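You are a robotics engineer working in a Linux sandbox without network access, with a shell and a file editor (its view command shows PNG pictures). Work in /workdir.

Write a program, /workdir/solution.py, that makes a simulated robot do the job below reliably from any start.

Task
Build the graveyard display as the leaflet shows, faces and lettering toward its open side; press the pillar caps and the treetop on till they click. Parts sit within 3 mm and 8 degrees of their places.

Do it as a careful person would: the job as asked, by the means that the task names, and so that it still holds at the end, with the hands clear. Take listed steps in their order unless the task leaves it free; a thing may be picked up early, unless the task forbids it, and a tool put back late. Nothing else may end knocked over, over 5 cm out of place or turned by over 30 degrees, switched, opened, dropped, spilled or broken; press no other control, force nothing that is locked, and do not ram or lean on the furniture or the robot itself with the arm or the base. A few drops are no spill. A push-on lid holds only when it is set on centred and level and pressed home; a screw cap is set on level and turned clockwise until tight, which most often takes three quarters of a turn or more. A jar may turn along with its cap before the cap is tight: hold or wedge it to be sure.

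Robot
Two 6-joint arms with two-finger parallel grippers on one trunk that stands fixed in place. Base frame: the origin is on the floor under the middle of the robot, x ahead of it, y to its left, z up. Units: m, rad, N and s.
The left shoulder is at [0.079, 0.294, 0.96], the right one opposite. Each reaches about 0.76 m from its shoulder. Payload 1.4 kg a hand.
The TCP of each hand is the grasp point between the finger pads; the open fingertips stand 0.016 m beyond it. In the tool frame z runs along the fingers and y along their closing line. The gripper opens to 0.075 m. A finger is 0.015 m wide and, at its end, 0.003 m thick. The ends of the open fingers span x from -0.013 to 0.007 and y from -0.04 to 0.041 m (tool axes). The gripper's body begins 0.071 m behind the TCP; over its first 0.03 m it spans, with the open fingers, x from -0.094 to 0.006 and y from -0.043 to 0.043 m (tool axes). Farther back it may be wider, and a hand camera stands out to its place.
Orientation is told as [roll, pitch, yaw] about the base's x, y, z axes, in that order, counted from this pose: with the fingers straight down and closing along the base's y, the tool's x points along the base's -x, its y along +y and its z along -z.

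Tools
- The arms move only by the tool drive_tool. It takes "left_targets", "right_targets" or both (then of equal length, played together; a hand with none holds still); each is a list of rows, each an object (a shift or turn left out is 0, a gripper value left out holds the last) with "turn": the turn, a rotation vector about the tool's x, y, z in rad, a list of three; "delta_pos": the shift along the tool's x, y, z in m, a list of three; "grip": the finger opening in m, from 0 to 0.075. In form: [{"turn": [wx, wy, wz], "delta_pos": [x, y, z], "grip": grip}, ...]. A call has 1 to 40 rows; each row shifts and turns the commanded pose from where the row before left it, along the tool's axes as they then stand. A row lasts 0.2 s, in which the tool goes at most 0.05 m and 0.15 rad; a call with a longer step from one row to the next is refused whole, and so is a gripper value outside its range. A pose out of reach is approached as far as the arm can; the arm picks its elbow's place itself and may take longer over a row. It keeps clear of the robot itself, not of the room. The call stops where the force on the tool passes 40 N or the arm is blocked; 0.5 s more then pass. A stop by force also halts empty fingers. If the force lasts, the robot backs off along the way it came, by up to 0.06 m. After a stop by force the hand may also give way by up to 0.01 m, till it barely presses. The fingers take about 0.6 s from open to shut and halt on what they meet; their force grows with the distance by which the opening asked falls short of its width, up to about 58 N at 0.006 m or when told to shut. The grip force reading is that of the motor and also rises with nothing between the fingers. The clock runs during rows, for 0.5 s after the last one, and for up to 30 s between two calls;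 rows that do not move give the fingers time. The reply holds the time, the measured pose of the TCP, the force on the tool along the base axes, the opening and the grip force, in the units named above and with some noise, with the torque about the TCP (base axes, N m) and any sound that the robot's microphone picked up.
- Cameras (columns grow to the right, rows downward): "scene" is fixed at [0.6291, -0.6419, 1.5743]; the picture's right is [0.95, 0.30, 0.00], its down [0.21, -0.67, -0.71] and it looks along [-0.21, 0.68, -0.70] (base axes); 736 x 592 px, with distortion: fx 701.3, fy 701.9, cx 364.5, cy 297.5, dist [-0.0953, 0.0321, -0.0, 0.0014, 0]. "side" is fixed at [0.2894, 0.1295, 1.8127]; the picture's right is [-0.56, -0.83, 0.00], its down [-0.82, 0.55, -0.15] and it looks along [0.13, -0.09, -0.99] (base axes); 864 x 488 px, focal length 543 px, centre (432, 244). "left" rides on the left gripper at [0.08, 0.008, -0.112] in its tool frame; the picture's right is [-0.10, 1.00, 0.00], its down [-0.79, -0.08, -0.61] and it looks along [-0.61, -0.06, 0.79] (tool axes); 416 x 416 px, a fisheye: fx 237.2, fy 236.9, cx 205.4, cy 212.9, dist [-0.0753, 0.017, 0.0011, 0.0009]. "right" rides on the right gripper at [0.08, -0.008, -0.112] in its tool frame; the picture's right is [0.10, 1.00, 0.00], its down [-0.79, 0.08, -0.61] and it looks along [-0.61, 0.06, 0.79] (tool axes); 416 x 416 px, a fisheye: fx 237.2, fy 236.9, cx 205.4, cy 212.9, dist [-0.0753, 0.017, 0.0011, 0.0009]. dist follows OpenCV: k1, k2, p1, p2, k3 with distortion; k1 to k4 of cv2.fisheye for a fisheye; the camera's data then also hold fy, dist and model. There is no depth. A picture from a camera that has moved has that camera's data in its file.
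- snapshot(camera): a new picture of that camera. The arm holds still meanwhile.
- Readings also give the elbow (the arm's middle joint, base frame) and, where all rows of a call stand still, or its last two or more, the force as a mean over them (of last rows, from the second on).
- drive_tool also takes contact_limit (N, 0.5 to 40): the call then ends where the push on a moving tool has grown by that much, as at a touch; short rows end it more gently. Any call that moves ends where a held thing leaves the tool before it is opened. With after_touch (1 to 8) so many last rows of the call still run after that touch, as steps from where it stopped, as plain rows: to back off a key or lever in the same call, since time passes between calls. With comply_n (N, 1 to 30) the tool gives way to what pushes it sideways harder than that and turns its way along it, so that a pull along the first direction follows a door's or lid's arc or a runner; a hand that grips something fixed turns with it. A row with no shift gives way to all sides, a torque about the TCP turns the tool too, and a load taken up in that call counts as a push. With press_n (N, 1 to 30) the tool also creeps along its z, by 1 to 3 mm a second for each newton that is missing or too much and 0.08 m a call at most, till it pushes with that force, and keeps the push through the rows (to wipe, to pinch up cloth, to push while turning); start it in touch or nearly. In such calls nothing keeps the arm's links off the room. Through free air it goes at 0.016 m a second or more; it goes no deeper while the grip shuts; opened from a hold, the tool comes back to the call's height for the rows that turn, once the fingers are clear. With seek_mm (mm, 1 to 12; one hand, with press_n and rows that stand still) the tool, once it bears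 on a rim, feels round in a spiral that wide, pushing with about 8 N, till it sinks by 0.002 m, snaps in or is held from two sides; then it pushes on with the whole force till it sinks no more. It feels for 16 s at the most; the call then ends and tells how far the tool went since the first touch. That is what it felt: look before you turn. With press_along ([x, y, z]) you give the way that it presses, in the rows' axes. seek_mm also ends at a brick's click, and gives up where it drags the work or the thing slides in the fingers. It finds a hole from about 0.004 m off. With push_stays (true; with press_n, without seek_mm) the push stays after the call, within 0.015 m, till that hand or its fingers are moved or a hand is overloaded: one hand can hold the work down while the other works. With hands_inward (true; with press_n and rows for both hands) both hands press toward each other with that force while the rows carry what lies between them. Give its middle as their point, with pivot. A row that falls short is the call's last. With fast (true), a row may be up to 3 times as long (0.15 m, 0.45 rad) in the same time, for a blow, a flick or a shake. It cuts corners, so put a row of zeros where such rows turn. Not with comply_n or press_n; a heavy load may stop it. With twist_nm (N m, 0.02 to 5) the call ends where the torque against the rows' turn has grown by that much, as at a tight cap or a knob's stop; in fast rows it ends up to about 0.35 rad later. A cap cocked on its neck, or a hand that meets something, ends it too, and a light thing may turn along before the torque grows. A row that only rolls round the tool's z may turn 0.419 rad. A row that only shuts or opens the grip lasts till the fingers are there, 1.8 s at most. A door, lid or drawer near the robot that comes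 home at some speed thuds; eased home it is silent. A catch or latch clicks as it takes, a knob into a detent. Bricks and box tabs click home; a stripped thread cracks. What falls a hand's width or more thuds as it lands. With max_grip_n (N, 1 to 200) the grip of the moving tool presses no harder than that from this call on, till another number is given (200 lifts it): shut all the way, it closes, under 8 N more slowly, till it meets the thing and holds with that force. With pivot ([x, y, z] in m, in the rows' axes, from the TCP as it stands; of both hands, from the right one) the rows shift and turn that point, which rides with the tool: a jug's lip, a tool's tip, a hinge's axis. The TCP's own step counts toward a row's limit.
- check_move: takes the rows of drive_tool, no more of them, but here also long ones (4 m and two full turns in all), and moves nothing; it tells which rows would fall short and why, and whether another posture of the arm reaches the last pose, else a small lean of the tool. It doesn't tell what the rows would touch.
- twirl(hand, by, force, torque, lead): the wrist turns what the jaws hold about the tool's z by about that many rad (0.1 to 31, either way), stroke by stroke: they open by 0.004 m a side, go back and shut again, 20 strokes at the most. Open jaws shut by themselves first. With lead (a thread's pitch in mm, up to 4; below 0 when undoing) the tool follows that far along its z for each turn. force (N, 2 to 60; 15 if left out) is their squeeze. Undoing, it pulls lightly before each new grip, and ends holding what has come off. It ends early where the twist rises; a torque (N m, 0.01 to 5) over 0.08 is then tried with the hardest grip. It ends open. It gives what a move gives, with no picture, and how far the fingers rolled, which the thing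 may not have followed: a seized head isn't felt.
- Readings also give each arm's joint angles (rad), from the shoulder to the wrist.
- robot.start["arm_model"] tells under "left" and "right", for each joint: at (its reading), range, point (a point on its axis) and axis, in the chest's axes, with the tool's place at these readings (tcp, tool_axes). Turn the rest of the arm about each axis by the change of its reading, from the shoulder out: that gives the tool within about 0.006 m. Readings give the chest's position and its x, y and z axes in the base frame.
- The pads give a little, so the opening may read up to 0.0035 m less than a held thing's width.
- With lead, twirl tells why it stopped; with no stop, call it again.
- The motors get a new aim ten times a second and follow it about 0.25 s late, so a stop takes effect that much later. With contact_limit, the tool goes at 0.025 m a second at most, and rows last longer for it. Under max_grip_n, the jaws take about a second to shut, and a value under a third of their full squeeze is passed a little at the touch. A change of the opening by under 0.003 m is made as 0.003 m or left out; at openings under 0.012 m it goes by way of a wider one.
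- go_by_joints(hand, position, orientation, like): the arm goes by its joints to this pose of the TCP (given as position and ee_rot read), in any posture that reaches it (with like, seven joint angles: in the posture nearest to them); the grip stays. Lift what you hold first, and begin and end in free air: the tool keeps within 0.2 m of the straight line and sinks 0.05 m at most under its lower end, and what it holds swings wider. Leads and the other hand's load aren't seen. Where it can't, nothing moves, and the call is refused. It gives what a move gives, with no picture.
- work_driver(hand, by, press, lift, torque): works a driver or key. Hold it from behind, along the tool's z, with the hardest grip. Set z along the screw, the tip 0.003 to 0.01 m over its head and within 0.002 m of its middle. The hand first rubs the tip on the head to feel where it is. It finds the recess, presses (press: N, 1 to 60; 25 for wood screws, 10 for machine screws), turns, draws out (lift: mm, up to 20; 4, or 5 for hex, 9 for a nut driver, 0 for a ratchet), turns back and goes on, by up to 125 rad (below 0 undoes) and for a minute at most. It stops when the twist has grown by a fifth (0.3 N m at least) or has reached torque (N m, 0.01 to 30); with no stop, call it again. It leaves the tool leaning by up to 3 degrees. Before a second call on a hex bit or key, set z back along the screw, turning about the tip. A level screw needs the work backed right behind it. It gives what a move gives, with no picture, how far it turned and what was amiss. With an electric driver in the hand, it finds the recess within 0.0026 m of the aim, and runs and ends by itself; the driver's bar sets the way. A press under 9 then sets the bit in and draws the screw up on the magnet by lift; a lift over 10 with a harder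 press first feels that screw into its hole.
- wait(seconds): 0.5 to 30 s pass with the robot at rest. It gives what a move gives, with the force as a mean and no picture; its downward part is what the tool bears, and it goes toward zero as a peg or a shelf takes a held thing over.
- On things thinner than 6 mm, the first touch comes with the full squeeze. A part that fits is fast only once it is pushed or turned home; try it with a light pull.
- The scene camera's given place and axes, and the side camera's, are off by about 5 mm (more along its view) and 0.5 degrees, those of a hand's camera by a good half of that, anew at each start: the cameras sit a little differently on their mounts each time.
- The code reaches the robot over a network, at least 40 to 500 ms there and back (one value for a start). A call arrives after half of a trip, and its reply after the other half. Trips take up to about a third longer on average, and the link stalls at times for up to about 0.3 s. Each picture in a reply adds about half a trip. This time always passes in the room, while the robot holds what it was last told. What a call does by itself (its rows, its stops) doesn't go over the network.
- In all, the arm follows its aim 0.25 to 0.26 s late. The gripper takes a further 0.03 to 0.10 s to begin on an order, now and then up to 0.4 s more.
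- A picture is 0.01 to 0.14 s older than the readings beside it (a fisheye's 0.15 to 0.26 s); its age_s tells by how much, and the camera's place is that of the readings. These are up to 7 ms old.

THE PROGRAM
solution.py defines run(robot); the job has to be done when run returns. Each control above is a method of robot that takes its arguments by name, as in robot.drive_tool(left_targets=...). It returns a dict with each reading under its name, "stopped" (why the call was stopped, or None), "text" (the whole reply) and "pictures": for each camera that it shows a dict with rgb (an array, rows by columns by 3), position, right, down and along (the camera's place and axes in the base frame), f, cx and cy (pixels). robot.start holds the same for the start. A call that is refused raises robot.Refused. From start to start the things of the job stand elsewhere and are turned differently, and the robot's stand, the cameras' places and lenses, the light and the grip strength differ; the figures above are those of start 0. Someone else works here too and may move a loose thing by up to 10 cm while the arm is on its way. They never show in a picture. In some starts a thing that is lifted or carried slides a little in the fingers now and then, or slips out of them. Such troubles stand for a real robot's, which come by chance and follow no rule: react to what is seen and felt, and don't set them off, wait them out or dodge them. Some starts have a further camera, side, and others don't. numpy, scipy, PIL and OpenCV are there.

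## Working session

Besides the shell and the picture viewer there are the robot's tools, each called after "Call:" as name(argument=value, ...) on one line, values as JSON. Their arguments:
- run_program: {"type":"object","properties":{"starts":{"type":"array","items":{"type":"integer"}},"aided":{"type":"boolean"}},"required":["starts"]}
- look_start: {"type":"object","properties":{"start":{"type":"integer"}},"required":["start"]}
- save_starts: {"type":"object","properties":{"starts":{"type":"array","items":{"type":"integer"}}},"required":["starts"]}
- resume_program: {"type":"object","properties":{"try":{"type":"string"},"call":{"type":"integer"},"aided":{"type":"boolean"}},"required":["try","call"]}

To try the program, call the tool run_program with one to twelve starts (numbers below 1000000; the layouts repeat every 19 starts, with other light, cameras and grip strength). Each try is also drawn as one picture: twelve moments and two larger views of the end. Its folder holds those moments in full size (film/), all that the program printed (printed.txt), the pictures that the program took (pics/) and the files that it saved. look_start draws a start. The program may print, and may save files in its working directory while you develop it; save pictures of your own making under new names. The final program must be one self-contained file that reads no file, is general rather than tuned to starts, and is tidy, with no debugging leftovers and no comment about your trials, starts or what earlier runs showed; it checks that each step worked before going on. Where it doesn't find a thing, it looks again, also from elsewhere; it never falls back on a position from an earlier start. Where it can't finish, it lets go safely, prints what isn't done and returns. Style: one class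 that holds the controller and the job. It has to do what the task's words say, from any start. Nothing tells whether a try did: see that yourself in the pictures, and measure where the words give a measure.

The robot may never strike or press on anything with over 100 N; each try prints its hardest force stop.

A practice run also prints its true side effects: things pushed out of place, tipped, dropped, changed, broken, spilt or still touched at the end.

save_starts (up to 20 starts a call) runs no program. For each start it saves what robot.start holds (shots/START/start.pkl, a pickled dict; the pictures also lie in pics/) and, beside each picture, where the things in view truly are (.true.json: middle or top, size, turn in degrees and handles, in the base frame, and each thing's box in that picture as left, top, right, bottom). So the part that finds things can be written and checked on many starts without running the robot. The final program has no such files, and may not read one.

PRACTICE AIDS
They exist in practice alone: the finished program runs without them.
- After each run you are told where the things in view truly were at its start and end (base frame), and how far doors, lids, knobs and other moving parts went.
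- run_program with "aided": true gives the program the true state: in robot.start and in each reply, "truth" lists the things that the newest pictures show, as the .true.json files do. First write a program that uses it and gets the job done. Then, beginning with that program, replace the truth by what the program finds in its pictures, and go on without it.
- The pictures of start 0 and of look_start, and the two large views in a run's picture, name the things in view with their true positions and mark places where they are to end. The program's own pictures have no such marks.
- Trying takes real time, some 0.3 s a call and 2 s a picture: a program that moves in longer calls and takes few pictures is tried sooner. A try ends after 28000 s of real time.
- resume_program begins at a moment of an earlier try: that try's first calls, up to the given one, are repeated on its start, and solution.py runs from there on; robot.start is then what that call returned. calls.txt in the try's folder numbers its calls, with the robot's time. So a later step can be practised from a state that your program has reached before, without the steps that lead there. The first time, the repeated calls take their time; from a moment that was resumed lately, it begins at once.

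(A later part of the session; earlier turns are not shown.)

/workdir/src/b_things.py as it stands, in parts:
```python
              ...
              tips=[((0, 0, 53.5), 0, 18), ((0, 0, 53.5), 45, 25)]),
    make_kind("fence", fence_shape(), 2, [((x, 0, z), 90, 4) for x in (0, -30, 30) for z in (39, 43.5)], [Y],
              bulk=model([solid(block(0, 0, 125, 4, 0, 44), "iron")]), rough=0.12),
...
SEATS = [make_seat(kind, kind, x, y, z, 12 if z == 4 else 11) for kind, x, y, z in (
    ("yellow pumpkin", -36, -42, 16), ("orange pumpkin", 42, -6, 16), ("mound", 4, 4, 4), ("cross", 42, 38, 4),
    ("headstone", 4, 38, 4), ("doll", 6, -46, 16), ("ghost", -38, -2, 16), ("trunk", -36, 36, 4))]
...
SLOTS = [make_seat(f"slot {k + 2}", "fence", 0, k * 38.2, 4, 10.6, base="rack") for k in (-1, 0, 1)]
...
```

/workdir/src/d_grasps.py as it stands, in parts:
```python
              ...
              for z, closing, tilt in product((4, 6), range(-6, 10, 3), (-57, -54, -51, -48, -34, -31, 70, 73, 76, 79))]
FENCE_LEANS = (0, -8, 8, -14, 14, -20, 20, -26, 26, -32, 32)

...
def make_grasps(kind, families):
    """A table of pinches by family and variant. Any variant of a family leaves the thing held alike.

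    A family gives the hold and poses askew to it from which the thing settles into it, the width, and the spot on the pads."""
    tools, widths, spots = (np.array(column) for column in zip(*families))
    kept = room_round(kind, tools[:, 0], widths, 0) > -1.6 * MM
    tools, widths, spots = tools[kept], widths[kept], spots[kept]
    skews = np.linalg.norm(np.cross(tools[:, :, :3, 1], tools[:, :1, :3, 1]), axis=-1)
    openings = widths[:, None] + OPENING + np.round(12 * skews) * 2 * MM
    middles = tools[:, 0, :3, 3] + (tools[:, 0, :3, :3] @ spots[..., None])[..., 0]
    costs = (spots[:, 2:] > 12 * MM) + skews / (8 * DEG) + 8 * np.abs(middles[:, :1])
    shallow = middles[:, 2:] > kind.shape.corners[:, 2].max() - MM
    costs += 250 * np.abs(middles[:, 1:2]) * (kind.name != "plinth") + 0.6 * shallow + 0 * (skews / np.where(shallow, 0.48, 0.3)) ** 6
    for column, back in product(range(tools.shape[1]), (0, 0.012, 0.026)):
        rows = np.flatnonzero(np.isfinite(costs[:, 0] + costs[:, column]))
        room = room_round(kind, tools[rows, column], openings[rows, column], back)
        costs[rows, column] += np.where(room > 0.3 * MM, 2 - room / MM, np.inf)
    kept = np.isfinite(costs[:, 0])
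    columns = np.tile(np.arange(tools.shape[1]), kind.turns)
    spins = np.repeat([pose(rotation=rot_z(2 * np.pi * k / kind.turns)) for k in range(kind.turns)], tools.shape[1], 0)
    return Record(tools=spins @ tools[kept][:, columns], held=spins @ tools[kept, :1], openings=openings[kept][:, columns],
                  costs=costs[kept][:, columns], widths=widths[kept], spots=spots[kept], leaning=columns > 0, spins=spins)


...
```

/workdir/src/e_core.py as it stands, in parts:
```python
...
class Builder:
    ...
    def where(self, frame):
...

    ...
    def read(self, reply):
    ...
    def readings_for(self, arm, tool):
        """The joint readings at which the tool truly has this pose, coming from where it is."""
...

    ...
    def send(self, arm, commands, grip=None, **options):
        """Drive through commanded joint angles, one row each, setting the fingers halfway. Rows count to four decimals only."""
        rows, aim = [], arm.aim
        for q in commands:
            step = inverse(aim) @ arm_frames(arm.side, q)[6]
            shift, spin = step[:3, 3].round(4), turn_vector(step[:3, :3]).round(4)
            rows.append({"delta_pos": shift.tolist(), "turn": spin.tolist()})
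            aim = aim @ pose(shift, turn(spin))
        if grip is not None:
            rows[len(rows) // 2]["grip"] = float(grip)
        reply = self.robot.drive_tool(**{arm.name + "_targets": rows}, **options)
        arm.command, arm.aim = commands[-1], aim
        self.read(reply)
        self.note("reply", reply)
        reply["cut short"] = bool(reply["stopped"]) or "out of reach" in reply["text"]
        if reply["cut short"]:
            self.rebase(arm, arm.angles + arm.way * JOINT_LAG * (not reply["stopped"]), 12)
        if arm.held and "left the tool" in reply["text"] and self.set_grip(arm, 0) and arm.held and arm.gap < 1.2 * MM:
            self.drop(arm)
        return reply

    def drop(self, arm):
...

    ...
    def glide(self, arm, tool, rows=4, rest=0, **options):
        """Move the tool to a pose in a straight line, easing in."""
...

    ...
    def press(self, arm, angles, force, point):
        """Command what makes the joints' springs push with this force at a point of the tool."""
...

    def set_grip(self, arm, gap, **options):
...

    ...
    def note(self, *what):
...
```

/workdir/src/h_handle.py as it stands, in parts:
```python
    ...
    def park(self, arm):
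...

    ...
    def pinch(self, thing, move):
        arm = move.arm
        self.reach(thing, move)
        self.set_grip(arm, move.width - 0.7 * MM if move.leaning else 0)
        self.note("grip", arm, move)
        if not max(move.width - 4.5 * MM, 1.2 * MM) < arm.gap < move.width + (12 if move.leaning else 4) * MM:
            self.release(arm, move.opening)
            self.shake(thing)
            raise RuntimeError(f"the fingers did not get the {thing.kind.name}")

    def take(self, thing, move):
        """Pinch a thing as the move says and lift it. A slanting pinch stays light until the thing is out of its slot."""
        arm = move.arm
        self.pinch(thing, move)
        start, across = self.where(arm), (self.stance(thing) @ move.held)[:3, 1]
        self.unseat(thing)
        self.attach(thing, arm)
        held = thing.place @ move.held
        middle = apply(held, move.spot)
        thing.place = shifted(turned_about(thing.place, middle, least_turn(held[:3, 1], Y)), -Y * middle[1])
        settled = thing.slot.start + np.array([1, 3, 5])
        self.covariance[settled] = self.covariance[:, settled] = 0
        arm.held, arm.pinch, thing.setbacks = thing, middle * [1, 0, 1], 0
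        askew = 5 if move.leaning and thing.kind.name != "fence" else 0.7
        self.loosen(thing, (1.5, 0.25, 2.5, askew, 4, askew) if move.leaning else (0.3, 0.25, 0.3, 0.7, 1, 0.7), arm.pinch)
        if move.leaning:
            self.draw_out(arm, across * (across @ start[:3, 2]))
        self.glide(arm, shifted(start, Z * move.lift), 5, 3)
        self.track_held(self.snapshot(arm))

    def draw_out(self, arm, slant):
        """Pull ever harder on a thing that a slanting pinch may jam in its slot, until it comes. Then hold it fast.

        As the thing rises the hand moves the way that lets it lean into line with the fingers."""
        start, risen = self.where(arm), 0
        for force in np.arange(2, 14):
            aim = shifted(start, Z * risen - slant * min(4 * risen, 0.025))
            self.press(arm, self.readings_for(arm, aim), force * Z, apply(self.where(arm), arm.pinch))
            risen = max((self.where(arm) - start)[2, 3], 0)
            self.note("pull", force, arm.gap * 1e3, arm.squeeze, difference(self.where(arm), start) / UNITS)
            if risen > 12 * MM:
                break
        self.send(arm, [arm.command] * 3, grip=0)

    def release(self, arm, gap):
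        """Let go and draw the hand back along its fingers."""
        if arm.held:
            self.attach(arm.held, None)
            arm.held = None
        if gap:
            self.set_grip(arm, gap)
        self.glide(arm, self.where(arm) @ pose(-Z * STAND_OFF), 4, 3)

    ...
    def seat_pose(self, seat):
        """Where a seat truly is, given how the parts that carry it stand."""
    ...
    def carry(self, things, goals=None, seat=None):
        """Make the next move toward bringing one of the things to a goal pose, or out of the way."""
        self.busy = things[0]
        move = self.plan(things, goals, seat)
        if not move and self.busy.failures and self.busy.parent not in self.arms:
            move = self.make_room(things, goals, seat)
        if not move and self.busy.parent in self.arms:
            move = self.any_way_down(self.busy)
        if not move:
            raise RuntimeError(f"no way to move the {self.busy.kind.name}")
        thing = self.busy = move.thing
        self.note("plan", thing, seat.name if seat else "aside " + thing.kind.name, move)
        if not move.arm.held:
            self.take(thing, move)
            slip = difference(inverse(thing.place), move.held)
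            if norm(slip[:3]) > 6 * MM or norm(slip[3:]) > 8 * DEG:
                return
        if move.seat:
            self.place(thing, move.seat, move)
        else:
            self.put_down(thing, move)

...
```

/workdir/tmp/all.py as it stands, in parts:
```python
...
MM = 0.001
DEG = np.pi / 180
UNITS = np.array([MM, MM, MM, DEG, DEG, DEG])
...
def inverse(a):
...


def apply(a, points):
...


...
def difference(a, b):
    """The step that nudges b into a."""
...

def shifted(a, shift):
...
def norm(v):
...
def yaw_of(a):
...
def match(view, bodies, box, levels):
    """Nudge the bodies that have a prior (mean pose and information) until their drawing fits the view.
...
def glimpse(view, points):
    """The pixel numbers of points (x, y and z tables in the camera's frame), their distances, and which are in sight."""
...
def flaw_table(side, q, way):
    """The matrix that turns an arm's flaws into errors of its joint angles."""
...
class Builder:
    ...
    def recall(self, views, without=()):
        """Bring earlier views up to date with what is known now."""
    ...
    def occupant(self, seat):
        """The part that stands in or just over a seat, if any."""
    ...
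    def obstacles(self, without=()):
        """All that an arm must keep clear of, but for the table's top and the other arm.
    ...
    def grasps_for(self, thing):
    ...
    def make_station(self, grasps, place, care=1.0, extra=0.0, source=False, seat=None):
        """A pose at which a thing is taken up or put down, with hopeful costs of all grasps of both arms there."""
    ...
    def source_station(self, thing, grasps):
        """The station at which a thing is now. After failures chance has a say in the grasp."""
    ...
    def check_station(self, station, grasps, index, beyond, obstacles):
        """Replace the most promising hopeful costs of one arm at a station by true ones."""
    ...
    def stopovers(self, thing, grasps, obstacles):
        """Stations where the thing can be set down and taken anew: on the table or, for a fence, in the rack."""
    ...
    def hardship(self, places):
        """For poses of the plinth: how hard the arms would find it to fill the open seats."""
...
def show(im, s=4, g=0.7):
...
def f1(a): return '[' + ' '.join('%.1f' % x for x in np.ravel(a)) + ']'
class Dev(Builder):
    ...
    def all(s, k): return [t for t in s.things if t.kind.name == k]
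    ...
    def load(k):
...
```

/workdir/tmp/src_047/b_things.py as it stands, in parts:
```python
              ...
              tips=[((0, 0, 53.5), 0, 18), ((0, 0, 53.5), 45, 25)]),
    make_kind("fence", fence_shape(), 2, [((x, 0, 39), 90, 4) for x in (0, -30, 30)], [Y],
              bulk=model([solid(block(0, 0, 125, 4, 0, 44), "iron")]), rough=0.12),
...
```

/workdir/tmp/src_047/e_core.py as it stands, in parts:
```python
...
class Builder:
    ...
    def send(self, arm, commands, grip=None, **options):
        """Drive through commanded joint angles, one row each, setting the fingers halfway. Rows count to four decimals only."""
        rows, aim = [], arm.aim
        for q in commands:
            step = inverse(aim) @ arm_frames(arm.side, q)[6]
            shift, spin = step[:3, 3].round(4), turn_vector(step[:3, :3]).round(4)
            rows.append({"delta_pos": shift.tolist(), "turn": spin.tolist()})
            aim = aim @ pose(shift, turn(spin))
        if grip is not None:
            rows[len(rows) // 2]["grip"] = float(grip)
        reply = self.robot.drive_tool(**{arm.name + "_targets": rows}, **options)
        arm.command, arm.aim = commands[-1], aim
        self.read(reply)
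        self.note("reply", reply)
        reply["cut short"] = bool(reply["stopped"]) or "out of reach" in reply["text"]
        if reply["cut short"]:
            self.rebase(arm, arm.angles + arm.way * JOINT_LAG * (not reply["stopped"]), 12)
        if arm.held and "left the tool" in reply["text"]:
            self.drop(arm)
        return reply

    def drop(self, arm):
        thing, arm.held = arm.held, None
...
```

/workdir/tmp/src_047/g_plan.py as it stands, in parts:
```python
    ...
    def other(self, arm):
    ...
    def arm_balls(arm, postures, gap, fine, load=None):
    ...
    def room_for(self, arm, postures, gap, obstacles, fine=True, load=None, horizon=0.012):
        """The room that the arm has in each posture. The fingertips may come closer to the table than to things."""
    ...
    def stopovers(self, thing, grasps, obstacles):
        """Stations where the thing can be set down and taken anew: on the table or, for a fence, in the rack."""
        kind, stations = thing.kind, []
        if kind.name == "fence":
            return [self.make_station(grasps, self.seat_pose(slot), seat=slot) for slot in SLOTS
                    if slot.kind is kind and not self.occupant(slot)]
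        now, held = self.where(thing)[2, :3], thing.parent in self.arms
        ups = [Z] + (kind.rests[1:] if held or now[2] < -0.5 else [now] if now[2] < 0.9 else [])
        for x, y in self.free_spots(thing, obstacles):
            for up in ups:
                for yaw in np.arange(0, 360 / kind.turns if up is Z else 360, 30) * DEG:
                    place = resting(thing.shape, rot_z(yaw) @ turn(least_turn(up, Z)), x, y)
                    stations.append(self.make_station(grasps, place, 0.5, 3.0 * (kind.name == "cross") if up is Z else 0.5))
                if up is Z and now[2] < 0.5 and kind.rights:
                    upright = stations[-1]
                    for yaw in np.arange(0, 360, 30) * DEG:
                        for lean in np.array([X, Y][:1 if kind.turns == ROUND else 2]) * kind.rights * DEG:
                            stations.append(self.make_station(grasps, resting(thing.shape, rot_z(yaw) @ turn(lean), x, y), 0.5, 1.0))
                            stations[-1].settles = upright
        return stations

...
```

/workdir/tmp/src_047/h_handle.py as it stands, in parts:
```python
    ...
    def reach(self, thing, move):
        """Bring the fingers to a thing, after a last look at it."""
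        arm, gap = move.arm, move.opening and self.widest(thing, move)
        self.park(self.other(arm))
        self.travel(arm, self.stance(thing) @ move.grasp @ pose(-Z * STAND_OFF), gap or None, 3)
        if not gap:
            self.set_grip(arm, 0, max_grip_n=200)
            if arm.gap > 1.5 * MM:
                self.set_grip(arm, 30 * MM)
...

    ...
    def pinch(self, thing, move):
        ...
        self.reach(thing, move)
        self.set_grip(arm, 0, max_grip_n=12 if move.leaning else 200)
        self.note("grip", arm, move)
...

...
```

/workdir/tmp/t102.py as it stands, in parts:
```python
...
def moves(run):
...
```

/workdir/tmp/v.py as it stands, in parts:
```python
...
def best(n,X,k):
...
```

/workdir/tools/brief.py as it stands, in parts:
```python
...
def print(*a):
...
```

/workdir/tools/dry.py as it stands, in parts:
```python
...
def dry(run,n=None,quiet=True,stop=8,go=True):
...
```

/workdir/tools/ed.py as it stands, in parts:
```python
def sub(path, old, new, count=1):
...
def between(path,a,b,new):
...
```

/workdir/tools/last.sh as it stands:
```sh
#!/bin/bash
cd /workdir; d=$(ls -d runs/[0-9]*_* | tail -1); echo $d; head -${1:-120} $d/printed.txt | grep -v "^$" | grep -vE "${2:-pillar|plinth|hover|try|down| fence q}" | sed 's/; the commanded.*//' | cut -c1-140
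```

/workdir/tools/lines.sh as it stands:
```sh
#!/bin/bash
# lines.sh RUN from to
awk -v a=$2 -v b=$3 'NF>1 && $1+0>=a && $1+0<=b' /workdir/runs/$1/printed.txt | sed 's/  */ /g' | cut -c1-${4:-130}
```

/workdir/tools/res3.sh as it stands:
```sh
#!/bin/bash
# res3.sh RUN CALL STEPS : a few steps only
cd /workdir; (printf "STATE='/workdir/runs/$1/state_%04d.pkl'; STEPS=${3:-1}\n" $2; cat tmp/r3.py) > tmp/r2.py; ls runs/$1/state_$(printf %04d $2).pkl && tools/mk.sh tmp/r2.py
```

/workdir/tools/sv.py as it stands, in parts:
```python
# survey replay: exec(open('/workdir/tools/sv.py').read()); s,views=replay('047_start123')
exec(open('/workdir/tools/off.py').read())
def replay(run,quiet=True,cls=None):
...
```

```bash
cd /workdir; PYTHONPATH=tools python - <<'E'
from ed import *
sub('src/b_things.py','''[((x, 0, z), 90, 4) for x in (0, -30, 30) for z in (39, 43.5)], [Y],''','''[((x, 0, 39), 90, 4) for x in (0, -30, 30)], [Y],''')
between('src/d_grasps.py','    costs = (spots[:, 2:] > 12 * MM)','    for column, back in product','''    costs = (spots[:, 2:] > 12 * MM) + skews / (8 * DEG) + (skews / 0.36) ** 6 + (8 + 60 * skews) * np.abs(middles[:, :1])
    costs += 250 * np.abs(middles[:, 1:2]) * (kind.name != "plinth")
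''')
sub('src/d_grasps.py','FENCE_LEANS = (0, -8, 8, -14, 14, -20, 20, -26, 26, -32, 32)','FENCE_LEANS = (0, -8, 8, -14, 14, -19, 19, -23, 23, -26, 26, -30, 30)')
sub('src/h_handle.py','self.set_grip(arm, move.width - 0.7 * MM if move.leaning else 0)','self.set_grip(arm, 0, max_grip_n=12 if move.leaning else 200)')
sub('src/h_handle.py','''self.set_grip(arm, 0)
            if arm.gap''','''self.set_grip(arm, 0, max_grip_n=200)
            if arm.gap''')
sub('src/h_handle.py','''            self.draw_out(arm, across * (across @ start[:3, 2]))
''','''            if thing.kind.name != "fence":
                self.glide(arm, shifted(start, Z * 16 * MM), 5, 1, free=False)
            self.draw_out(arm, start, across * (across @ start[:3, 2]) * (thing.kind.name == "fence"), move.width)
''')
between('src/h_handle.py','    def draw_out(self, arm, slant):','    def release(','''    def draw_out(self, arm, start, slant, width):
        """Pull ever harder on a thing that a slanting pinch may jam in its slot, until it is free. Then hold it fast.

        Part way out, the pull is eased and the hand lets the thing lean into line with the fingers, so that it does not spring."""
        aim, force, level = start, 2.5, 0
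        for _ in range(24):
            risen = (self.where(arm) - start)[2, 3]
            if risen > (13 if arm.gap < width + 0.5 * MM else 28) * MM or force > 12:
                break
            if risen > level + 4.5 * MM and arm.gap > width:
                aim, force, level = shifted(start, -0.035 * slant * (1 - 0.14 / max(norm(slant), 0.14))), 2, risen
            self.press(arm, self.readings_for(arm, shifted(aim, Z * risen)), force * (Z + 0.5 * slant * (force > 2)),
                       apply(self.where(arm), arm.pinch))
            self.note("pull", force, arm.gap * 1e3, arm.squeeze, difference(self.where(arm), start) / UNITS)
            force += 0.7
        self.send(arm, [arm.command] * 5, grip=0, max_grip_n=200)

''')
sub('src/e_core.py','''        if arm.held and "left the tool" in reply["text"] and self.set_grip(arm, 0) and arm.held and arm.gap < 1.2 * MM:
            self.drop(arm)
''','''        if arm.held and "left the tool" in reply["text"]:
            self.read(self.robot.wait(seconds=1))
            if arm.gap < 1.2 * MM:
                self.drop(arm)
''')
E
grep -h "left the tool" runs/04[457]*/printed.txt | cut -c1-400 | head -3; grep -n "left the tool" -B1 -A2 runs/04[45]*/printed.txt | cut -c1-150 | head -20; tools/res3.sh 047_start121 601 3
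```

```text
568   ! stopped in row 6 (left hand): the held thing left the tool; the commanded pose is now the measured one ['stopped in row 6 (left hand): the held thing left the tool; the commanded pose is now the measured one']
583   ! stopped in row 8 (left hand): the held thing left the tool; the commanded pose is now the measured one ['stopped in row 8 (left hand): the held thing left the tool; the commanded pose is now the measured one']
661   ! stopped in row 4 (right hand): the held thing left the tool; the commanded pose is now the measured one ['stopped in row 4 (right hand): the held thing left the tool; the commanded pose is now the measured one']
runs/044_start16/printed.txt-540-567   grip 21.6 of 23.4, 54.1 N
runs/044_start16/printed.txt:541:568   ! stopped in row 6 (left hand): the held thing left the tool; the commanded pose is now the measured one ['stop
runs/044_start16/printed.txt-542-568 TROUBLE the cap has slipped out of the fingers
runs/044_start16/printed.txt-543-572   plinth q0.38 s3.6 b0.47 
--
runs/044_start3/printed.txt-557-581   treetop q0.52 s2.5 b0.52 
runs/044_start3/printed.txt:558:583   ! stopped in row 8 (left hand): the held thing left the tool; the commanded pose is now the measured one ['stopp
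runs/044_start3/printed.txt-559-583   landed [-1.3 3.0 -0.8 0.9 0.4 0.1] [-1.4 0.6 0.0]
runs/044_start3/printed.txt-560-586   landed [-1.6 -0.4 -2.5 0.2 0.5 -0.1] [-0.7 0.6 -0.7]
--
runs/045_start102/printed.txt-457-660   grip 16.8 of 14.0, 8.0 N
runs/045_start102/printed.txt:458:661   ! stopped in row 4 (right hand): the held thing left the tool; the commanded pose is now the measured one ['st
runs/045_start102/printed.txt-459-661 TROUBLE the trunk has slipped out of the fingers
runs/045_start102/printed.txt-460-663   stand q0.09 s1.8 b0.78 
runs/047_start121/state_0601.pkl
```

Call:
resume_program(try="047_start121", call=601)

```text
start 121: the program ran to its end; ended at 1645 s after 133 calls; force stops 0; side effects: none; picture: runs/053_start121/film.png
truly, at the start (base frame, m): display plinth middle [0.609, 0.001, 0.753], turned -40.0 degrees; stone pillar middle [0.35, 0.056, 0.772], turned 129.0 degrees; stone pillar middle [0.537, 0.31, 0.772], turned -75.0 degrees; stone pillar middle [0.496, -0.08, 0.772], turned -39.0 degrees; stone pillar middle [0.377, 0.105, 0.772], turned 14.0 degrees; fence panel middle [0.516, 0.17, 0.766], turned -45.0 degrees; fence panel middle [0.489, 0.143, 0.766], turned -45.0 degrees; fence panel middle [0.462, 0.116, 0.766], turned -45.0 degrees; headstone middle [0.564, 0.166, 0.767], turned 111.0 degrees; stone cross middle [0.771, -0.135, 0.773], turned -45.0 degrees; tree trunk middle [0.81, -0.173, 0.78], turned -45.0 degrees; moss mound middle [0.427, -0.088, 0.753], turned -79.0 degrees; orange model pumpkin middle [0.559, -0.238, 0.755], turned 52.0 degrees; yellow model pumpkin middle [0.621, -0.224, 0.752], turned 99.0 degrees; model ghost middle [0.448, 0.022, 0.76], turned 160.0 degrees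; tiny doll middle [0.581, -0.19, 0.762], turned 87.0 degrees
truly, at the end (base frame, m): display plinth middle [0.488, -0.083, 0.753], turned -40.0 degrees; stone pillar middle [0.495, -0.18, 0.777], turned 50.0 degrees; stone pillar middle [0.392, -0.091, 0.776], turned -130.0 degrees; stone pillar middle [0.585, -0.074, 0.777], turned -40.0 degrees; stone pillar middle [0.481, 0.013, 0.777], turned -40.0 degrees; fence panel middle [0.539, -0.125, 0.786], turned -131.0 degrees; fence panel middle [0.436, -0.04, 0.778], turned -130.0 degrees; fence panel middle [0.533, -0.03, 0.778], turned -40.0 degrees; headstone middle [0.516, -0.057, 0.771], turned -40.0 degrees; stone cross middle [0.545, -0.081, 0.773], turned -40.0 degrees; tree trunk middle [0.484, -0.032, 0.779], turned 22.0 degrees; moss mound middle [0.494, -0.082, 0.757], turned 140.0 degrees; orange model pumpkin middle [0.516, -0.114, 0.771], turned -95.0 degrees; yellow model pumpkin middle [0.433, -0.092, 0.768], turned 116.0 degrees; model ghost middle [0.458, -0.06, 0.776], turned -41.0 degrees; tiny doll middle [0.461, -0.124, 0.778], turned -37.0 degrees
```

```bash
cd /workdir; tools/last.sh 200
```

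```text
runs/053_start121
603 PLAN t1401 cpu1 left fence [491.0 142.1] right cost 5.6 to left fence tilts 25 10 w4 z39 lean True
608   landed [-0.4 -0.1 -0.8 0.3 -0.0 0.1] [-2.0 -3.1 0.0]
609   grip 5.8 of 4.0, 10.7 N
610   pull 2.50 5.80 10.30 [0.4 0.2 0.7 0.1 -0.1 -0.0]
611   pull 3.20 5.80 9.90 [0.5 0.3 1.3 0.1 -0.1 -0.0]
612   pull 3.90 5.80 10.40 [0.4 0.5 1.8 0.1 -0.1 -0.0]
613   pull 4.60 5.70 10.00 [0.6 0.2 3.2 0.2 -0.1 -0.0]
614   pull 5.30 5.60 9.40 [0.6 0.4 8.7 0.2 -0.2 -0.0]
615   pull 2 3.70 9.00 [-5.1 -5.6 7.4 -0.1 0.1 0.0]
616   pull 2.70 3.70 9.10 [-4.9 -4.5 9.2 0.2 -0.2 0.1]
617   pull 3.40 3.70 8.70 [-0.5 0.2 15.2 1.3 -1.3 0.3]
636 PLACED left fence [0.6 -0.1 0.0 -0.1 -0.2 0.2] True
636 PLAN t1470 cpu4 right fence [518.1 169.0] right cost 13.7 to right fence tilts 54 47 w4 z39 lean True
640   landed [0.9 -0.5 1.2 -0.0 -0.4 0.0] [-1.8 -1.0 0.9]
641   grip 14.4 of 4.0, 11.2 N
642   pull 2.50 13.80 8.50 [-1.0 -0.3 0.3 0.1 0.0 0.3]
643   pull 3.20 13.30 13.10 [-0.4 0.2 7.0 0.3 -0.0 0.3]
644   pull 2 11.40 17.50 [-6.2 -5.1 5.7 0.9 -1.0 0.5]
645   pull 2.70 10.80 13.90 [-6.1 -5.7 7.4 0.8 -1.0 0.7]
646   pull 3.40 10.50 13.00 [-6.2 -5.6 8.8 0.7 -1.1 0.8]
647   pull 4.10 10.30 13.00 [-6.3 -6.1 9.7 0.8 -0.9 0.8]
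648   pull 4.80 10.30 12.00 [-6.2 -5.1 11.9 1.2 -1.2 0.9]
649   pull 2 9.70 10.10 [-8.0 -7.1 11.8 0.5 -0.4 0.9]
650   pull 2.70 9.50 8.20 [-7.7 -6.6 13.3 0.6 -0.6 0.9]
651   pull 3.40 9.60 9.40 [-7.0 -5.9 14.7 0.8 -0.8 0.9]
652   pull 4.10 9.50 8.60 [-5.6 -5.7 15.8 1.1 -1.0 0.8]
653   pull 4.80 3.40 8.10 [8.1 6.9 50.4 5.3 -5.5 1.2]
656 PLAN t1510 cpu5 right fence [522.9 173.1] right cost 4.0 to right fence tilts 53 38 w4 z40 lean False
734 PLACED right fence [-0.2 0.4 -0.1 -4.3 -1.7 -0.3] True
734 END t 1644.4
```

```bash
cd /workdir; tools/lines.sh 053_start121 654 740 150 | grep -vE "pillar|plinth" | awk 'NR<12 || NR>48'
```

```text
656 fence q0.41 s4.1 b1.00 held [45.8 -0.0 14.1]
656 PLAN t1510 cpu5 right fence [522.9 173.1] right cost 4.0 to right fence tilts 53 38 w4 z40 lean False
658 fence q0.36 s3.6 b1.00 held [48.8 -0.5 19.2]
660 hover [-0.5 -1.3 7.1] aside [0.0 0.0] F 0.03
661 fence q0.34 s1.1 b1.00 held [48.1 -0.6 20.9]
663 hover [-0.4 0.7 4.1] aside [0.0 0.0] F 0.6
664 try [1.7 1.9 3.3] aside [0.0 0.0] F 3.9
667 hover [-0.2 0.2 0.6] aside [0.0 0.0] F 0.1
668 try [1.2 1.3 -1.9] aside [0.0 0.0] F 3.2
671 hover [-0.7 -0.2 1.1] aside [0.2 -0.2] F 0.4
672 try [1.5 0.3 -2.0] aside [0.2 -0.2] F 1.8
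```

```bash
cd /workdir; cat > tmp/t120.py <<'E'
import sys; sys.argv=['x']
exec(open('/workdir/tools/dry.py').read())
s=dry('047_start121',601,go=False)
seat=[x for x in SEATS if x.name=='left fence'][0]
for t in s.all('fence'):
    if t in s.seated.values(): continue
    g=s.grasps_for(t); src=s.source_station(t,g); obs=s.obstacles([t]); stops=s.stopovers(t,g,obs); end=s.make_station(g,s.seat_pose(seat),seat=seat)
    print(f1(s.where(t)[:3,3]*1e3),'src',src.best.min(1),'stops',[(x.seat.name,x.best.min(1)) for x in stops],'end',end.best.min(1))
    for st in [src]+stops+[end]:
        for i in (0,1):
            for _ in range(4): s.check_station(st,g,i,np.zeros(len(g.costs)),obs)
    print('   checked: src',src.best.min(1),'stops',[(x.seat.name,x.best.min(1)) for x in stops],'end',end.best.min(1))
print(s.hardship(s.where(s.plinth)[None]))
E
python tmp/t120.py
```

```text
[491.0 142.1 744.0] src [0.21 5.02] stops [('slot 1', array([0.39,  inf], dtype=float32))] end [0.87 0.43]
   checked: src [0.23 5.16] stops [('slot 1', array([0.4, inf], dtype=float32))] end [6.44 0.47]
[518.1 169.0 744.0] src [ 0.24 11.97] stops [('slot 1', array([0.39,  inf], dtype=float32))] end [0.87 0.43]
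   checked: src [ 0.25 17.06] stops [('slot 1', array([0.4, inf], dtype=float32))] end [6.44 0.47]
[5.6]
```

```bash
cd /workdir; grep -v "^$" runs/053_start121/printed.txt | awk '$1>=660' | grep -vE "pillar|plinth|hover" | cut -c1-130 | tail -42; python tools/pic.py 053_start121 734
```

```text
661   fence q0.34 s1.1 b1.00  held [48.1 -0.6 20.9]
664   try [1.7 1.9 3.3] aside [0.0 0.0] F 3.9
668   try [1.2 1.3 -1.9] aside [0.0 0.0] F 3.2
672   try [1.5 0.3 -2.0] aside [0.2 -0.2] F 1.8
676   try [1.5 0.1 -1.7] aside [0.2 -0.2] F 1.9
680   try [0.5 0.5 -2.1] aside [0.2 -0.2] F 2.9
684   fence q0.34 s1.9 b1.00  held [50.4 -0.5 23.0]
687   try [2.4 -0.2 -2.2] aside [0.0 -0.5] F 3.1
691   try [2.9 2.1 -2.0] aside [0.2 -0.2] F 5.2
695   try [2.8 0.4 -1.8] aside [0.5 -0.2] F 3.9
699   try [1.6 0.6 -2.1] aside [-1.0 -0.8] F 2.3
703   try [1.7 0.5 -1.9] aside [-1.0 -0.5] F 2.8
707   fence q0.35 s1.6 b1.00  held [50.1 -0.5 23.4]
710   try [2.1 0.8 -2.4] aside [-0.5 -0.8] F 1.7
714   try [1.9 0.6 -2.3] aside [-0.8 -0.5] F 2.3
718   try [1.4 1.0 -2.3] aside [-1.2 -0.5] F 2.9
722   try [2.1 1.6 -2.2] aside [0.8 -0.8] F 2.2
726   try [-0.7 0.6 -4.5] aside [-1.2 -0.8] F 0.9
731   fence q0.27 s1.7 b1.00  held [49.9 -0.5 23.7]
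731   down [-1.5 -0.6 7.8] aside [-1.2 -0.8] F 4.52
734   fence q0.23 s3.6 b0.41 
734 PLACED right fence [-0.2 0.4 -0.1 -4.3 -1.7 -0.3] True
734 END t 1644.4
15 15
```

View /workdir/tmp/a.png

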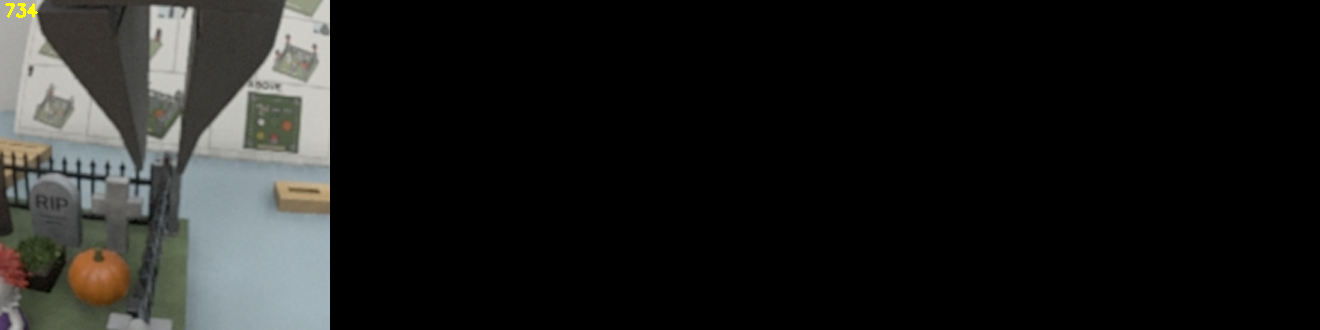

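```bash
cd /workdir; PYTHONPATH=tools python - <<'E'
from ed import *
between('src/g_plan.py','''        if kind.name == "fence":
            return [self.make_station''','''        now, held = self.where(thing)[2, :3]''','''        if kind.name == "fence":
            for slot in SLOTS:
                if slot.kind is kind and not self.occupant(slot):
                    stations.append(self.make_station(grasps, self.seat_pose(slot), seat=slot))
                    stations[-1].settles = self.make_station(grasps, self.seat_pose(slot), 0.5, source=True, seat=slot)
            return stations
''')
sub('src/h_handle.py','''        if not move.arm.held:
            self.take(thing, move)''','''        self.park(self.other(move.arm))
        if not move.arm.held:
            self.take(thing, move)''')
E
tools/lines.sh 047_start140 280 316 170; cat > tmp/t121.py <<'E'
import sys; sys.argv=['x']
exec(open('/workdir/tools/dry.py').read())
s=dry('047_start140',290,go=False)
f=open('/workdir/runs/047_start140/moves.pkl','rb'); M=[]
while True:
    try: M.append(pickle.load(f))
    except EOFError: break
arm=s.arms[0]; B=s.where(s.rack); print('rack',f1(B[:3,3]*1e3),yaw_of(B)/DEG)
for m in M:
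    if 280<=m['n']<=316 and m['side']==1:
        q=m['a1']+flaw_table(1,m['a1'],np.zeros(6))@arm.flaws
        mid,rad=s.arm_balls(arm,q[None],.03,False); P=apply(inverse(B),mid[:,0].T); k=np.argmax(P[:,1]+rad)
        print(m['n'],q.round(2),'wall room %.0f'%(255-(P[k,1]+rad[k])*1e3),'ball',k,f1(P[k]*1e3),'room %.0f'%(s.room_for(arm,q[None],.03,s.obstacles(s.parts),False,None,.1)[0]*1e3),m['force'],f1((m['c1']-m['a1'])*1e3))
E
python tmp/t121.py
```

```text
280 try [0.6 0.8 -5.7] aside [0.0 0.0] F -0.1
282 cross q0.09 s0.8 b1.00 held [18.6 -0.1 37.3]
282 down [1.3 0.9 0.4] aside [0.0 0.0] F 5.11
285 plinth q0.09 s0.8 b0.80 
285 cross q0.06 s1.7 b0.45 
285 PLACED cross [0.2 0.1 0.2 0.8 1.7 -1.2] True
287 plinth q0.06 s1.9 b0.84 
287 rack q0.24 s1.0 b0.01 
287 headstone q0.06 s1.3 b0.46 
287 signs headstone 180 0.00 -0.61
287 headstone q0.07 s0.3 b0.49 
287 FACED headstone 111.08
287 PLAN t622 cpu54 headstone [565.9 164.0] left cost 3.6 to [394.5 16.9] tilts 20 20 w10 z42 lean False
289 lag [-3.0 -3.8 4.6 -8.4 2.9 -2.2] s34
290 headstone q0.08 s2.2 b0.86 
292 landed [-0.7 5.6 -4.2 0.9 0.2 -0.1] [-0.2 0.4 1.4]
293 lag [-1.9 -4.3 4.3 -13.1 1.7 -0.3] s34
293 TROUBLE the fingers do not get to the headstone
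294 PLAN t643 cpu55 headstone [565.1 163.3] left cost 3.8 to [394.5 16.9] tilts 30 30 w10 z42 lean False
295 lag [-1.3 -4.1 3.5 -9.4 -4.3 0.6] s26
296 headstone q0.14 s3.7 b0.93 
298 ! None ['the left forearm leant on something, up to 4 N']
298 landed [9.3 2.9 8.9 -0.0 -1.9 0.0] [-3.7 0.9 2.9]
299 lag [0.1 -1.6 2.1 -9.2 10.6 6.2] s27
299 TROUBLE the fingers do not get to the headstone
301 lag [-1.1 -4.3 6.7 -8.2 -8.1 0.8] s31
302 rack q0.23 s1.0 b0.22 
304 plinth q0.21 s1.8 b0.68 
304 rack q0.41 s1.1 b0.29 
306 plinth q0.18 s1.1 b0.70 
306 rack q0.32 s0.7 b0.17 
306 FOUND headstone [572.2 153.4 740.0] up [0.0 0.0 1.0] yaw -63 [2383.1 3253.1 2971.2] 
308 rack q0.24 s0.6 b0.42 
308 stand q0.14 s1.4 b0.63 
308 headstone q0.06 s1.4 b0.55 
308 signs headstone 180 0.00 -0.43
308 headstone q0.08 s1.2 b0.55 
308 FACED headstone 107.84
308 PLAN t678 cpu59 headstone [573.8 154.1] left cost 4.1 to [394.5 16.9] tilts 20 20 w30 z34 lean False
309 lag [-2.2 -3.4 3.3 -10.6 6.4 -0.9] s30
310 headstone q0.06 s1.2 b0.63 
312 landed [-2.0 3.4 -4.9 0.5 0.6 -0.1] [-0.7 0.3 0.8]
315 landed [-3.9 1.9 -4.5 0.7 1.1 -0.5] [-3.0 0.5 0.9]
rack [490.4 140.5 740.0] -45.159643478713214
289 [ 0.2   1.    0.94  1.01  1.28 -0.98] wall room 92 ball 12 [55.1 119.7 278.3] room 35 [-3.05  0.56  0.18] [9.8 2.0 -4.9 -3.0 -17.4 -2.5]
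291 [ 0.22  1.04  0.88  1.08  1.32 -1.  ] wall room 97 ball 12 [62.7 115.4 276.3] room 36 [-2.   0.2 -0.3] [11.7 1.9 -8.7 13.4 1.2 -3.0]
292 [ 0.23  1.07  0.97  0.92  1.29 -0.96] wall room 102 ball 12 [68.0 109.5 236.3] room 18 [-0.2  0.4  1.4] [10.1 11.6 -2.8 -5.3 -23.4 18.0]
293 [ 0.2   0.99  0.95  1.01  1.28 -0.99] wall room 92 ball 12 [53.1 120.1 279.7] room 35 [-2.4  0.1 -1. ] [-0.2 -29.7 -13.0 13.4 -21.6 -0.3]
294 [ 0.2   0.99  0.9   1.08  1.29 -0.99] wall room 91 ball 12 [52.9 121.4 296.6] room 39 [ 1.9 -0.1 -0.2] [2.0 -26.2 -17.1 16.7 -4.0 1.9]
295 [ 0.13  0.88  1.2   0.81  1.12 -1.02] wall room 73 ball 12 [14.7 139.0 275.2] room 27 [ 2.89 -0.47 -0.27] [1.0 -34.6 17.1 -17.0 -16.8 2.1]
297 [ 0.03  0.84  1.36  0.65  0.86 -1.16] wall room 43 ball 12 [-30.6 169.3 261.1] room -3 [ 0.1 -1.7  0.5] [-5.1 -23.2 14.8 -2.4 -16.1 3.4]
298 [ 0.1   0.94  1.28  0.59  0.91 -1.04] wall room 59 ball 12 [5.3 153.5 238.0] room 3 [-3.7  0.9  2.9] [11.5 21.0 9.6 -7.7 10.5 15.8]
299 [ 0.04  0.85  1.33  0.7   0.9  -1.11] wall room 45 ball 12 [-25.4 167.4 259.2] room -2 [ 0.9 -0.5 -0.5] [-3.9 -17.7 -9.2 22.2 -18.2 4.2]
300 [ 0.04  0.82  1.27  0.8   0.9  -1.12] wall room 44 ball 12 [-24.1 167.7 285.3] room 6 [-0.4 -1.  -1.3] [-0.9 -30.9 -4.7 -0.9 -4.6 1.7]
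301 [0.41 0.92 1.03 0.9  2.   0.91] wall room 157 ball 68 [35.3 91.7 220.2] room 85 [-1.51  1.02 -0.08] [11.4 4.6 -16.9 18.1 9.0 16.7]
303 [ 0.21  0.8   1.22  0.68  1.22 -0.94] wall room 106 ball 163 [-81.5 131.5 184.7] room 35 [ 2.62 -0.57  0.11] [0.8 -27.3 1.9 1.2 -13.9 -1.6]
305 [ 0.33  0.81  1.21  0.85  1.47 -1.44] wall room 104 ball 163 [-35.1 134.4 225.3] room 44 [-1.13  0.4   0.04] [7.9 6.4 -15.6 20.5 1.6 -5.4]
307 [0.24 0.68 1.59 0.16 1.63 1.08] wall room 112 ball 68 [-7.9 136.6 186.8] room 39 [ 1.56 -0.57 -0.24] [0.4 -28.2 7.5 -7.0 2.2 16.2]
309 [0.31 0.98 1.05 0.83 1.78 0.59] wall room 120 ball 68 [40.2 129.4 172.1] room 39 [-3.17  1.12 -0.1 ] [7.9 11.3 -17.0 22.9 -0.8 -1.0]
311 [0.3  1.03 0.95 0.91 1.75 0.55] wall room 114 ball 68 [45.0 134.6 167.9] room 32 [ 0.2  0.7 -0.4] [-2.6 6.1 -11.8 19.4 -22.4 -3.6]
312 [0.29 1.1  0.99 0.78 1.77 0.57] wall room 106 ball 68 [44.4 143.2 127.1] room 8 [-0.7  0.3  0.8] [-1.2 8.6 2.4 -8.9 5.1 14.3]
313 [0.3  1.02 1.03 0.83 1.78 0.58] wall room 113 ball 68 [39.8 135.6 156.2] room 28 [ 3.9 -1.7 -0.5] [11.9 -32.9 14.3 7.8 1.5 14.6]
314 [0.3  1.03 0.94 0.92 1.74 0.55] wall room 116 ball 68 [46.6 132.8 171.0] room 35 [-1.1  0.3  0. ] [9.9 13.5 -21.1 21.9 -19.7 -0.6]
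315 [0.29 1.1  0.99 0.79 1.77 0.57] wall room 108 ball 68 [45.2 141.3 127.2] room 6 [-3.   0.5  0.9] [-0.8 9.3 -4.6 -11.0 6.1 18.1]
316 [0.3  1.02 1.03 0.83 1.78 0.57] wall room 114 ball 68 [39.6 134.6 156.4] room 29 [ 1.8 -1.1 -0.4] [14.2 -29.2 6.5 15.4 0.7 14.5]
```

```bash
cd /workdir; grep FOUND runs/047_start123/printed.txt | awk '$1>10' | cut -c1-130 | tail -32; python - <<'E'
import re,glob,collections
R=collections.defaultdict(list)
for f in glob.glob('/workdir/runs/04[4-7]_*/printed.txt'):
    for l in open(f):
        m=re.match(r'(\d+) FOUND (\D+) \[.*?\] up \[(.*?)\] yaw \S+ \[(.*?)\]',l)
        if m and 25<int(m[1])<45:
            g,c,a=map(float,m[4].split()); R[m[2]].append(g/c)
for k,v in R.items(): v=sorted(v); print(k,len(v),[round(x,2) for x in v[:6]],round(v[len(v)//2],2))
E
```

```text
37 FOUND headstone [492.3 58.4 740.0] up [0.0 0.0 1.0] yaw 180 [7560.9 11922.3 9563.8] 
37 FOUND mound [531.4 -203.3 740.0] up [0.0 0.0 1.0] yaw -41 [7492.0 10539.2 8344.7] 
37 FOUND pillar [534.5 177.5 740.0] up [0.0 0.0 1.0] yaw 116 [6927.0 9193.5 8307.0] 
37 FOUND pillar [442.7 203.1 740.0] up [0.0 0.0 1.0] yaw 64 [5302.2 6903.8 6420.7] 
37 FOUND pillar [491.7 220.4 740.0] up [0.0 0.0 1.0] yaw 78 [5061.4 6758.3 6274.7] 
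37 FOUND doll [569.1 -255.3 740.0] up [0.0 0.0 1.0] yaw -28 [4625.1 10875.1 6904.4] 
37 FOUND treetop [486.4 -125.1 748.3] up [-0.1 -1.0 0.1] yaw 37 [4323.8 5463.2 4745.4] 
37 FOUND orange pumpkin [436.8 -267.5 740.0] up [0.0 0.0 1.0] yaw 15 [2979.4 3828.2 3181.1] 
37 FOUND yellow pumpkin [439.2 -37.8 740.0] up [0.0 0.0 1.0] yaw 1 [2412.3 3282.3 2624.1] 
37 FOUND cap [485.8 270.8 740.0] up [0.0 0.0 1.0] yaw 1 [2363.9 2765.0 2612.2] 
37 FOUND cap [541.4 218.5 740.0] up [0.0 0.0 1.0] yaw -13 [2333.9 2644.3 2557.8] 
37 FOUND cap [413.3 43.8 740.0] up [0.0 0.0 1.0] yaw 26 [2259.5 2898.8 2673.4] 
37 FOUND cap [478.5 153.0 740.0] up [0.0 0.0 1.0] yaw -19 [2249.4 2776.2 2627.2] 
37 FOUND pillar [806.0 228.9 740.0] up [0.0 0.0 1.0] yaw 118 [1548.1 3126.3 2732.9] 
37 FOUND pillar [805.3 228.7 740.0] up [0.0 0.0 1.0] yaw 116 [1573.5 3080.7 2733.1] 
37 FOUND ghost [759.8 -217.0 751.7] up [1.0 0.0 0.0] yaw 166 [938.0 2144.1 1986.7] 
272 FOUND ghost [768.9 -218.8 740.0] up [0.0 0.0 1.0] yaw 88 [476.6 637.5 565.6] 
294 FOUND ghost [756.7 -216.0 751.7] up [1.0 0.0 0.0] yaw 163 [614.9 1625.7 1504.1] 
316 FOUND ghost [787.7 -218.7 751.7] up [-1.0 0.0 0.0] yaw -175 [666.5 1443.5 1324.6] 
338 FOUND ghost [756.4 -215.9 751.7] up [1.0 0.0 0.0] yaw 167 [665.2 1802.7 1590.3] 
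386 FOUND ghost [756.4 -218.8 751.7] up [-1.0 0.0 0.0] yaw -8 [560.5 1270.1 1176.7] 
409 FOUND ghost [786.8 -221.2 751.7] up [-1.0 0.0 0.0] yaw 177 [812.1 1936.8 1742.3] 
441 FOUND ghost [784.2 -225.8 766.7] up [0.4 0.7 -0.7] yaw -75 [855.0 1821.1 1722.5] 
463 FOUND ghost [768.0 -219.7 740.0] up [0.0 0.0 1.0] yaw 146 [875.1 2111.3 1894.9] 
485 FOUND ghost [815.4 -219.9 751.7] up [0.0 1.0 0.0] yaw 86 [328.0 727.8 617.7] 
491 FOUND ghost [784.5 -220.1 751.7] up [-1.0 0.0 0.0] yaw -175 [820.2 2003.9 1828.5] 
514 FOUND ghost [789.0 -222.8 751.7] up [-1.0 0.0 0.0] yaw 179 [813.8 1797.4 1625.2] 
539 FOUND ghost [772.3 -219.5 740.0] up [0.0 0.0 1.0] yaw 30 [864.3 1445.8 1272.7] 
562 FOUND ghost [788.4 -220.1 751.7] up [0.0 1.0 0.0] yaw -90 [828.2 1687.8 1528.8] 
585 FOUND ghost [771.8 -219.1 740.0] up [0.0 0.0 1.0] yaw 30 [691.9 1785.5 1508.4] 
608 FOUND ghost [783.0 -221.2 740.0] up [0.0 0.0 1.0] yaw 115 [676.2 1387.7 1162.1] 
pillar 133 [0.3, 0.31, 0.35, 0.37, 0.41, 0.42] 0.7
mound 29 [0.39, 0.49, 0.64, 0.65, 0.66, 0.7] 0.74
headstone 34 [0.54, 0.55, 0.55, 0.56, 0.56, 0.57] 0.63
ghost 28 [0.44, 0.69, 0.72, 0.72, 0.74, 0.74] 0.82
orange pumpkin 30 [0.52, 0.52, 0.57, 0.57, 0.74, 0.74] 0.78
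treetop 33 [0.26, 0.29, 0.31, 0.32, 0.32, 0.61] 0.81
cap 112 [0.39, 0.53, 0.6, 0.63, 0.71, 0.72] 0.83
yellow pumpkin 29 [0.58, 0.58, 0.64, 0.65, 0.68, 0.69] 0.72
doll 34 [0.11, 0.14, 0.18, 0.19, 0.2, 0.2] 0.37
fence 2 [0.14, 0.54] 0.54
```

```bash
cd /workdir; cat > tmp/t122.py <<'E'
exec(open('/workdir/tools/sv.py').read())
s,views=replay('047_start123')
B=s.where(s.rack); print(f1(apply(inverse(B),(0.77,-0.218,0.74))*1e3), f1(difference(inverse(B)@s.where(s.leaflet),np.eye(4))/UNITS))
s.recall(views); p=np.array([[0.77,-0.218,0.75]]); ims=[]
for v in views:
    pix,d,clear=glimpse(v,apply(inverse(v.pose),p).T)
    if clear[0]:
        y,x=divmod(int(pix[0]),416); b=(slice(max(y-60,0),max(y-60,0)+120),slice(max(x-60,0),max(x-60,0)+120))
        a=show(v.image[b],2); e=show(np.repeat(v.explained.reshape(416,416)[b][...,None],3,2)*255,2,1)
        if a.shape[:2]==(240,240): ims.append(np.vstack([a,e]))
cv2.imwrite('/workdir/tmp/a.png',np.hstack(ims[:5]))
pickle.dump(1,open('/tmp/x','wb'))
E
python tmp/t122.py
```

```text
[416.7 123.9 0.0] [223.5 106.4 0.0 0.0 0.0 3.3]
```

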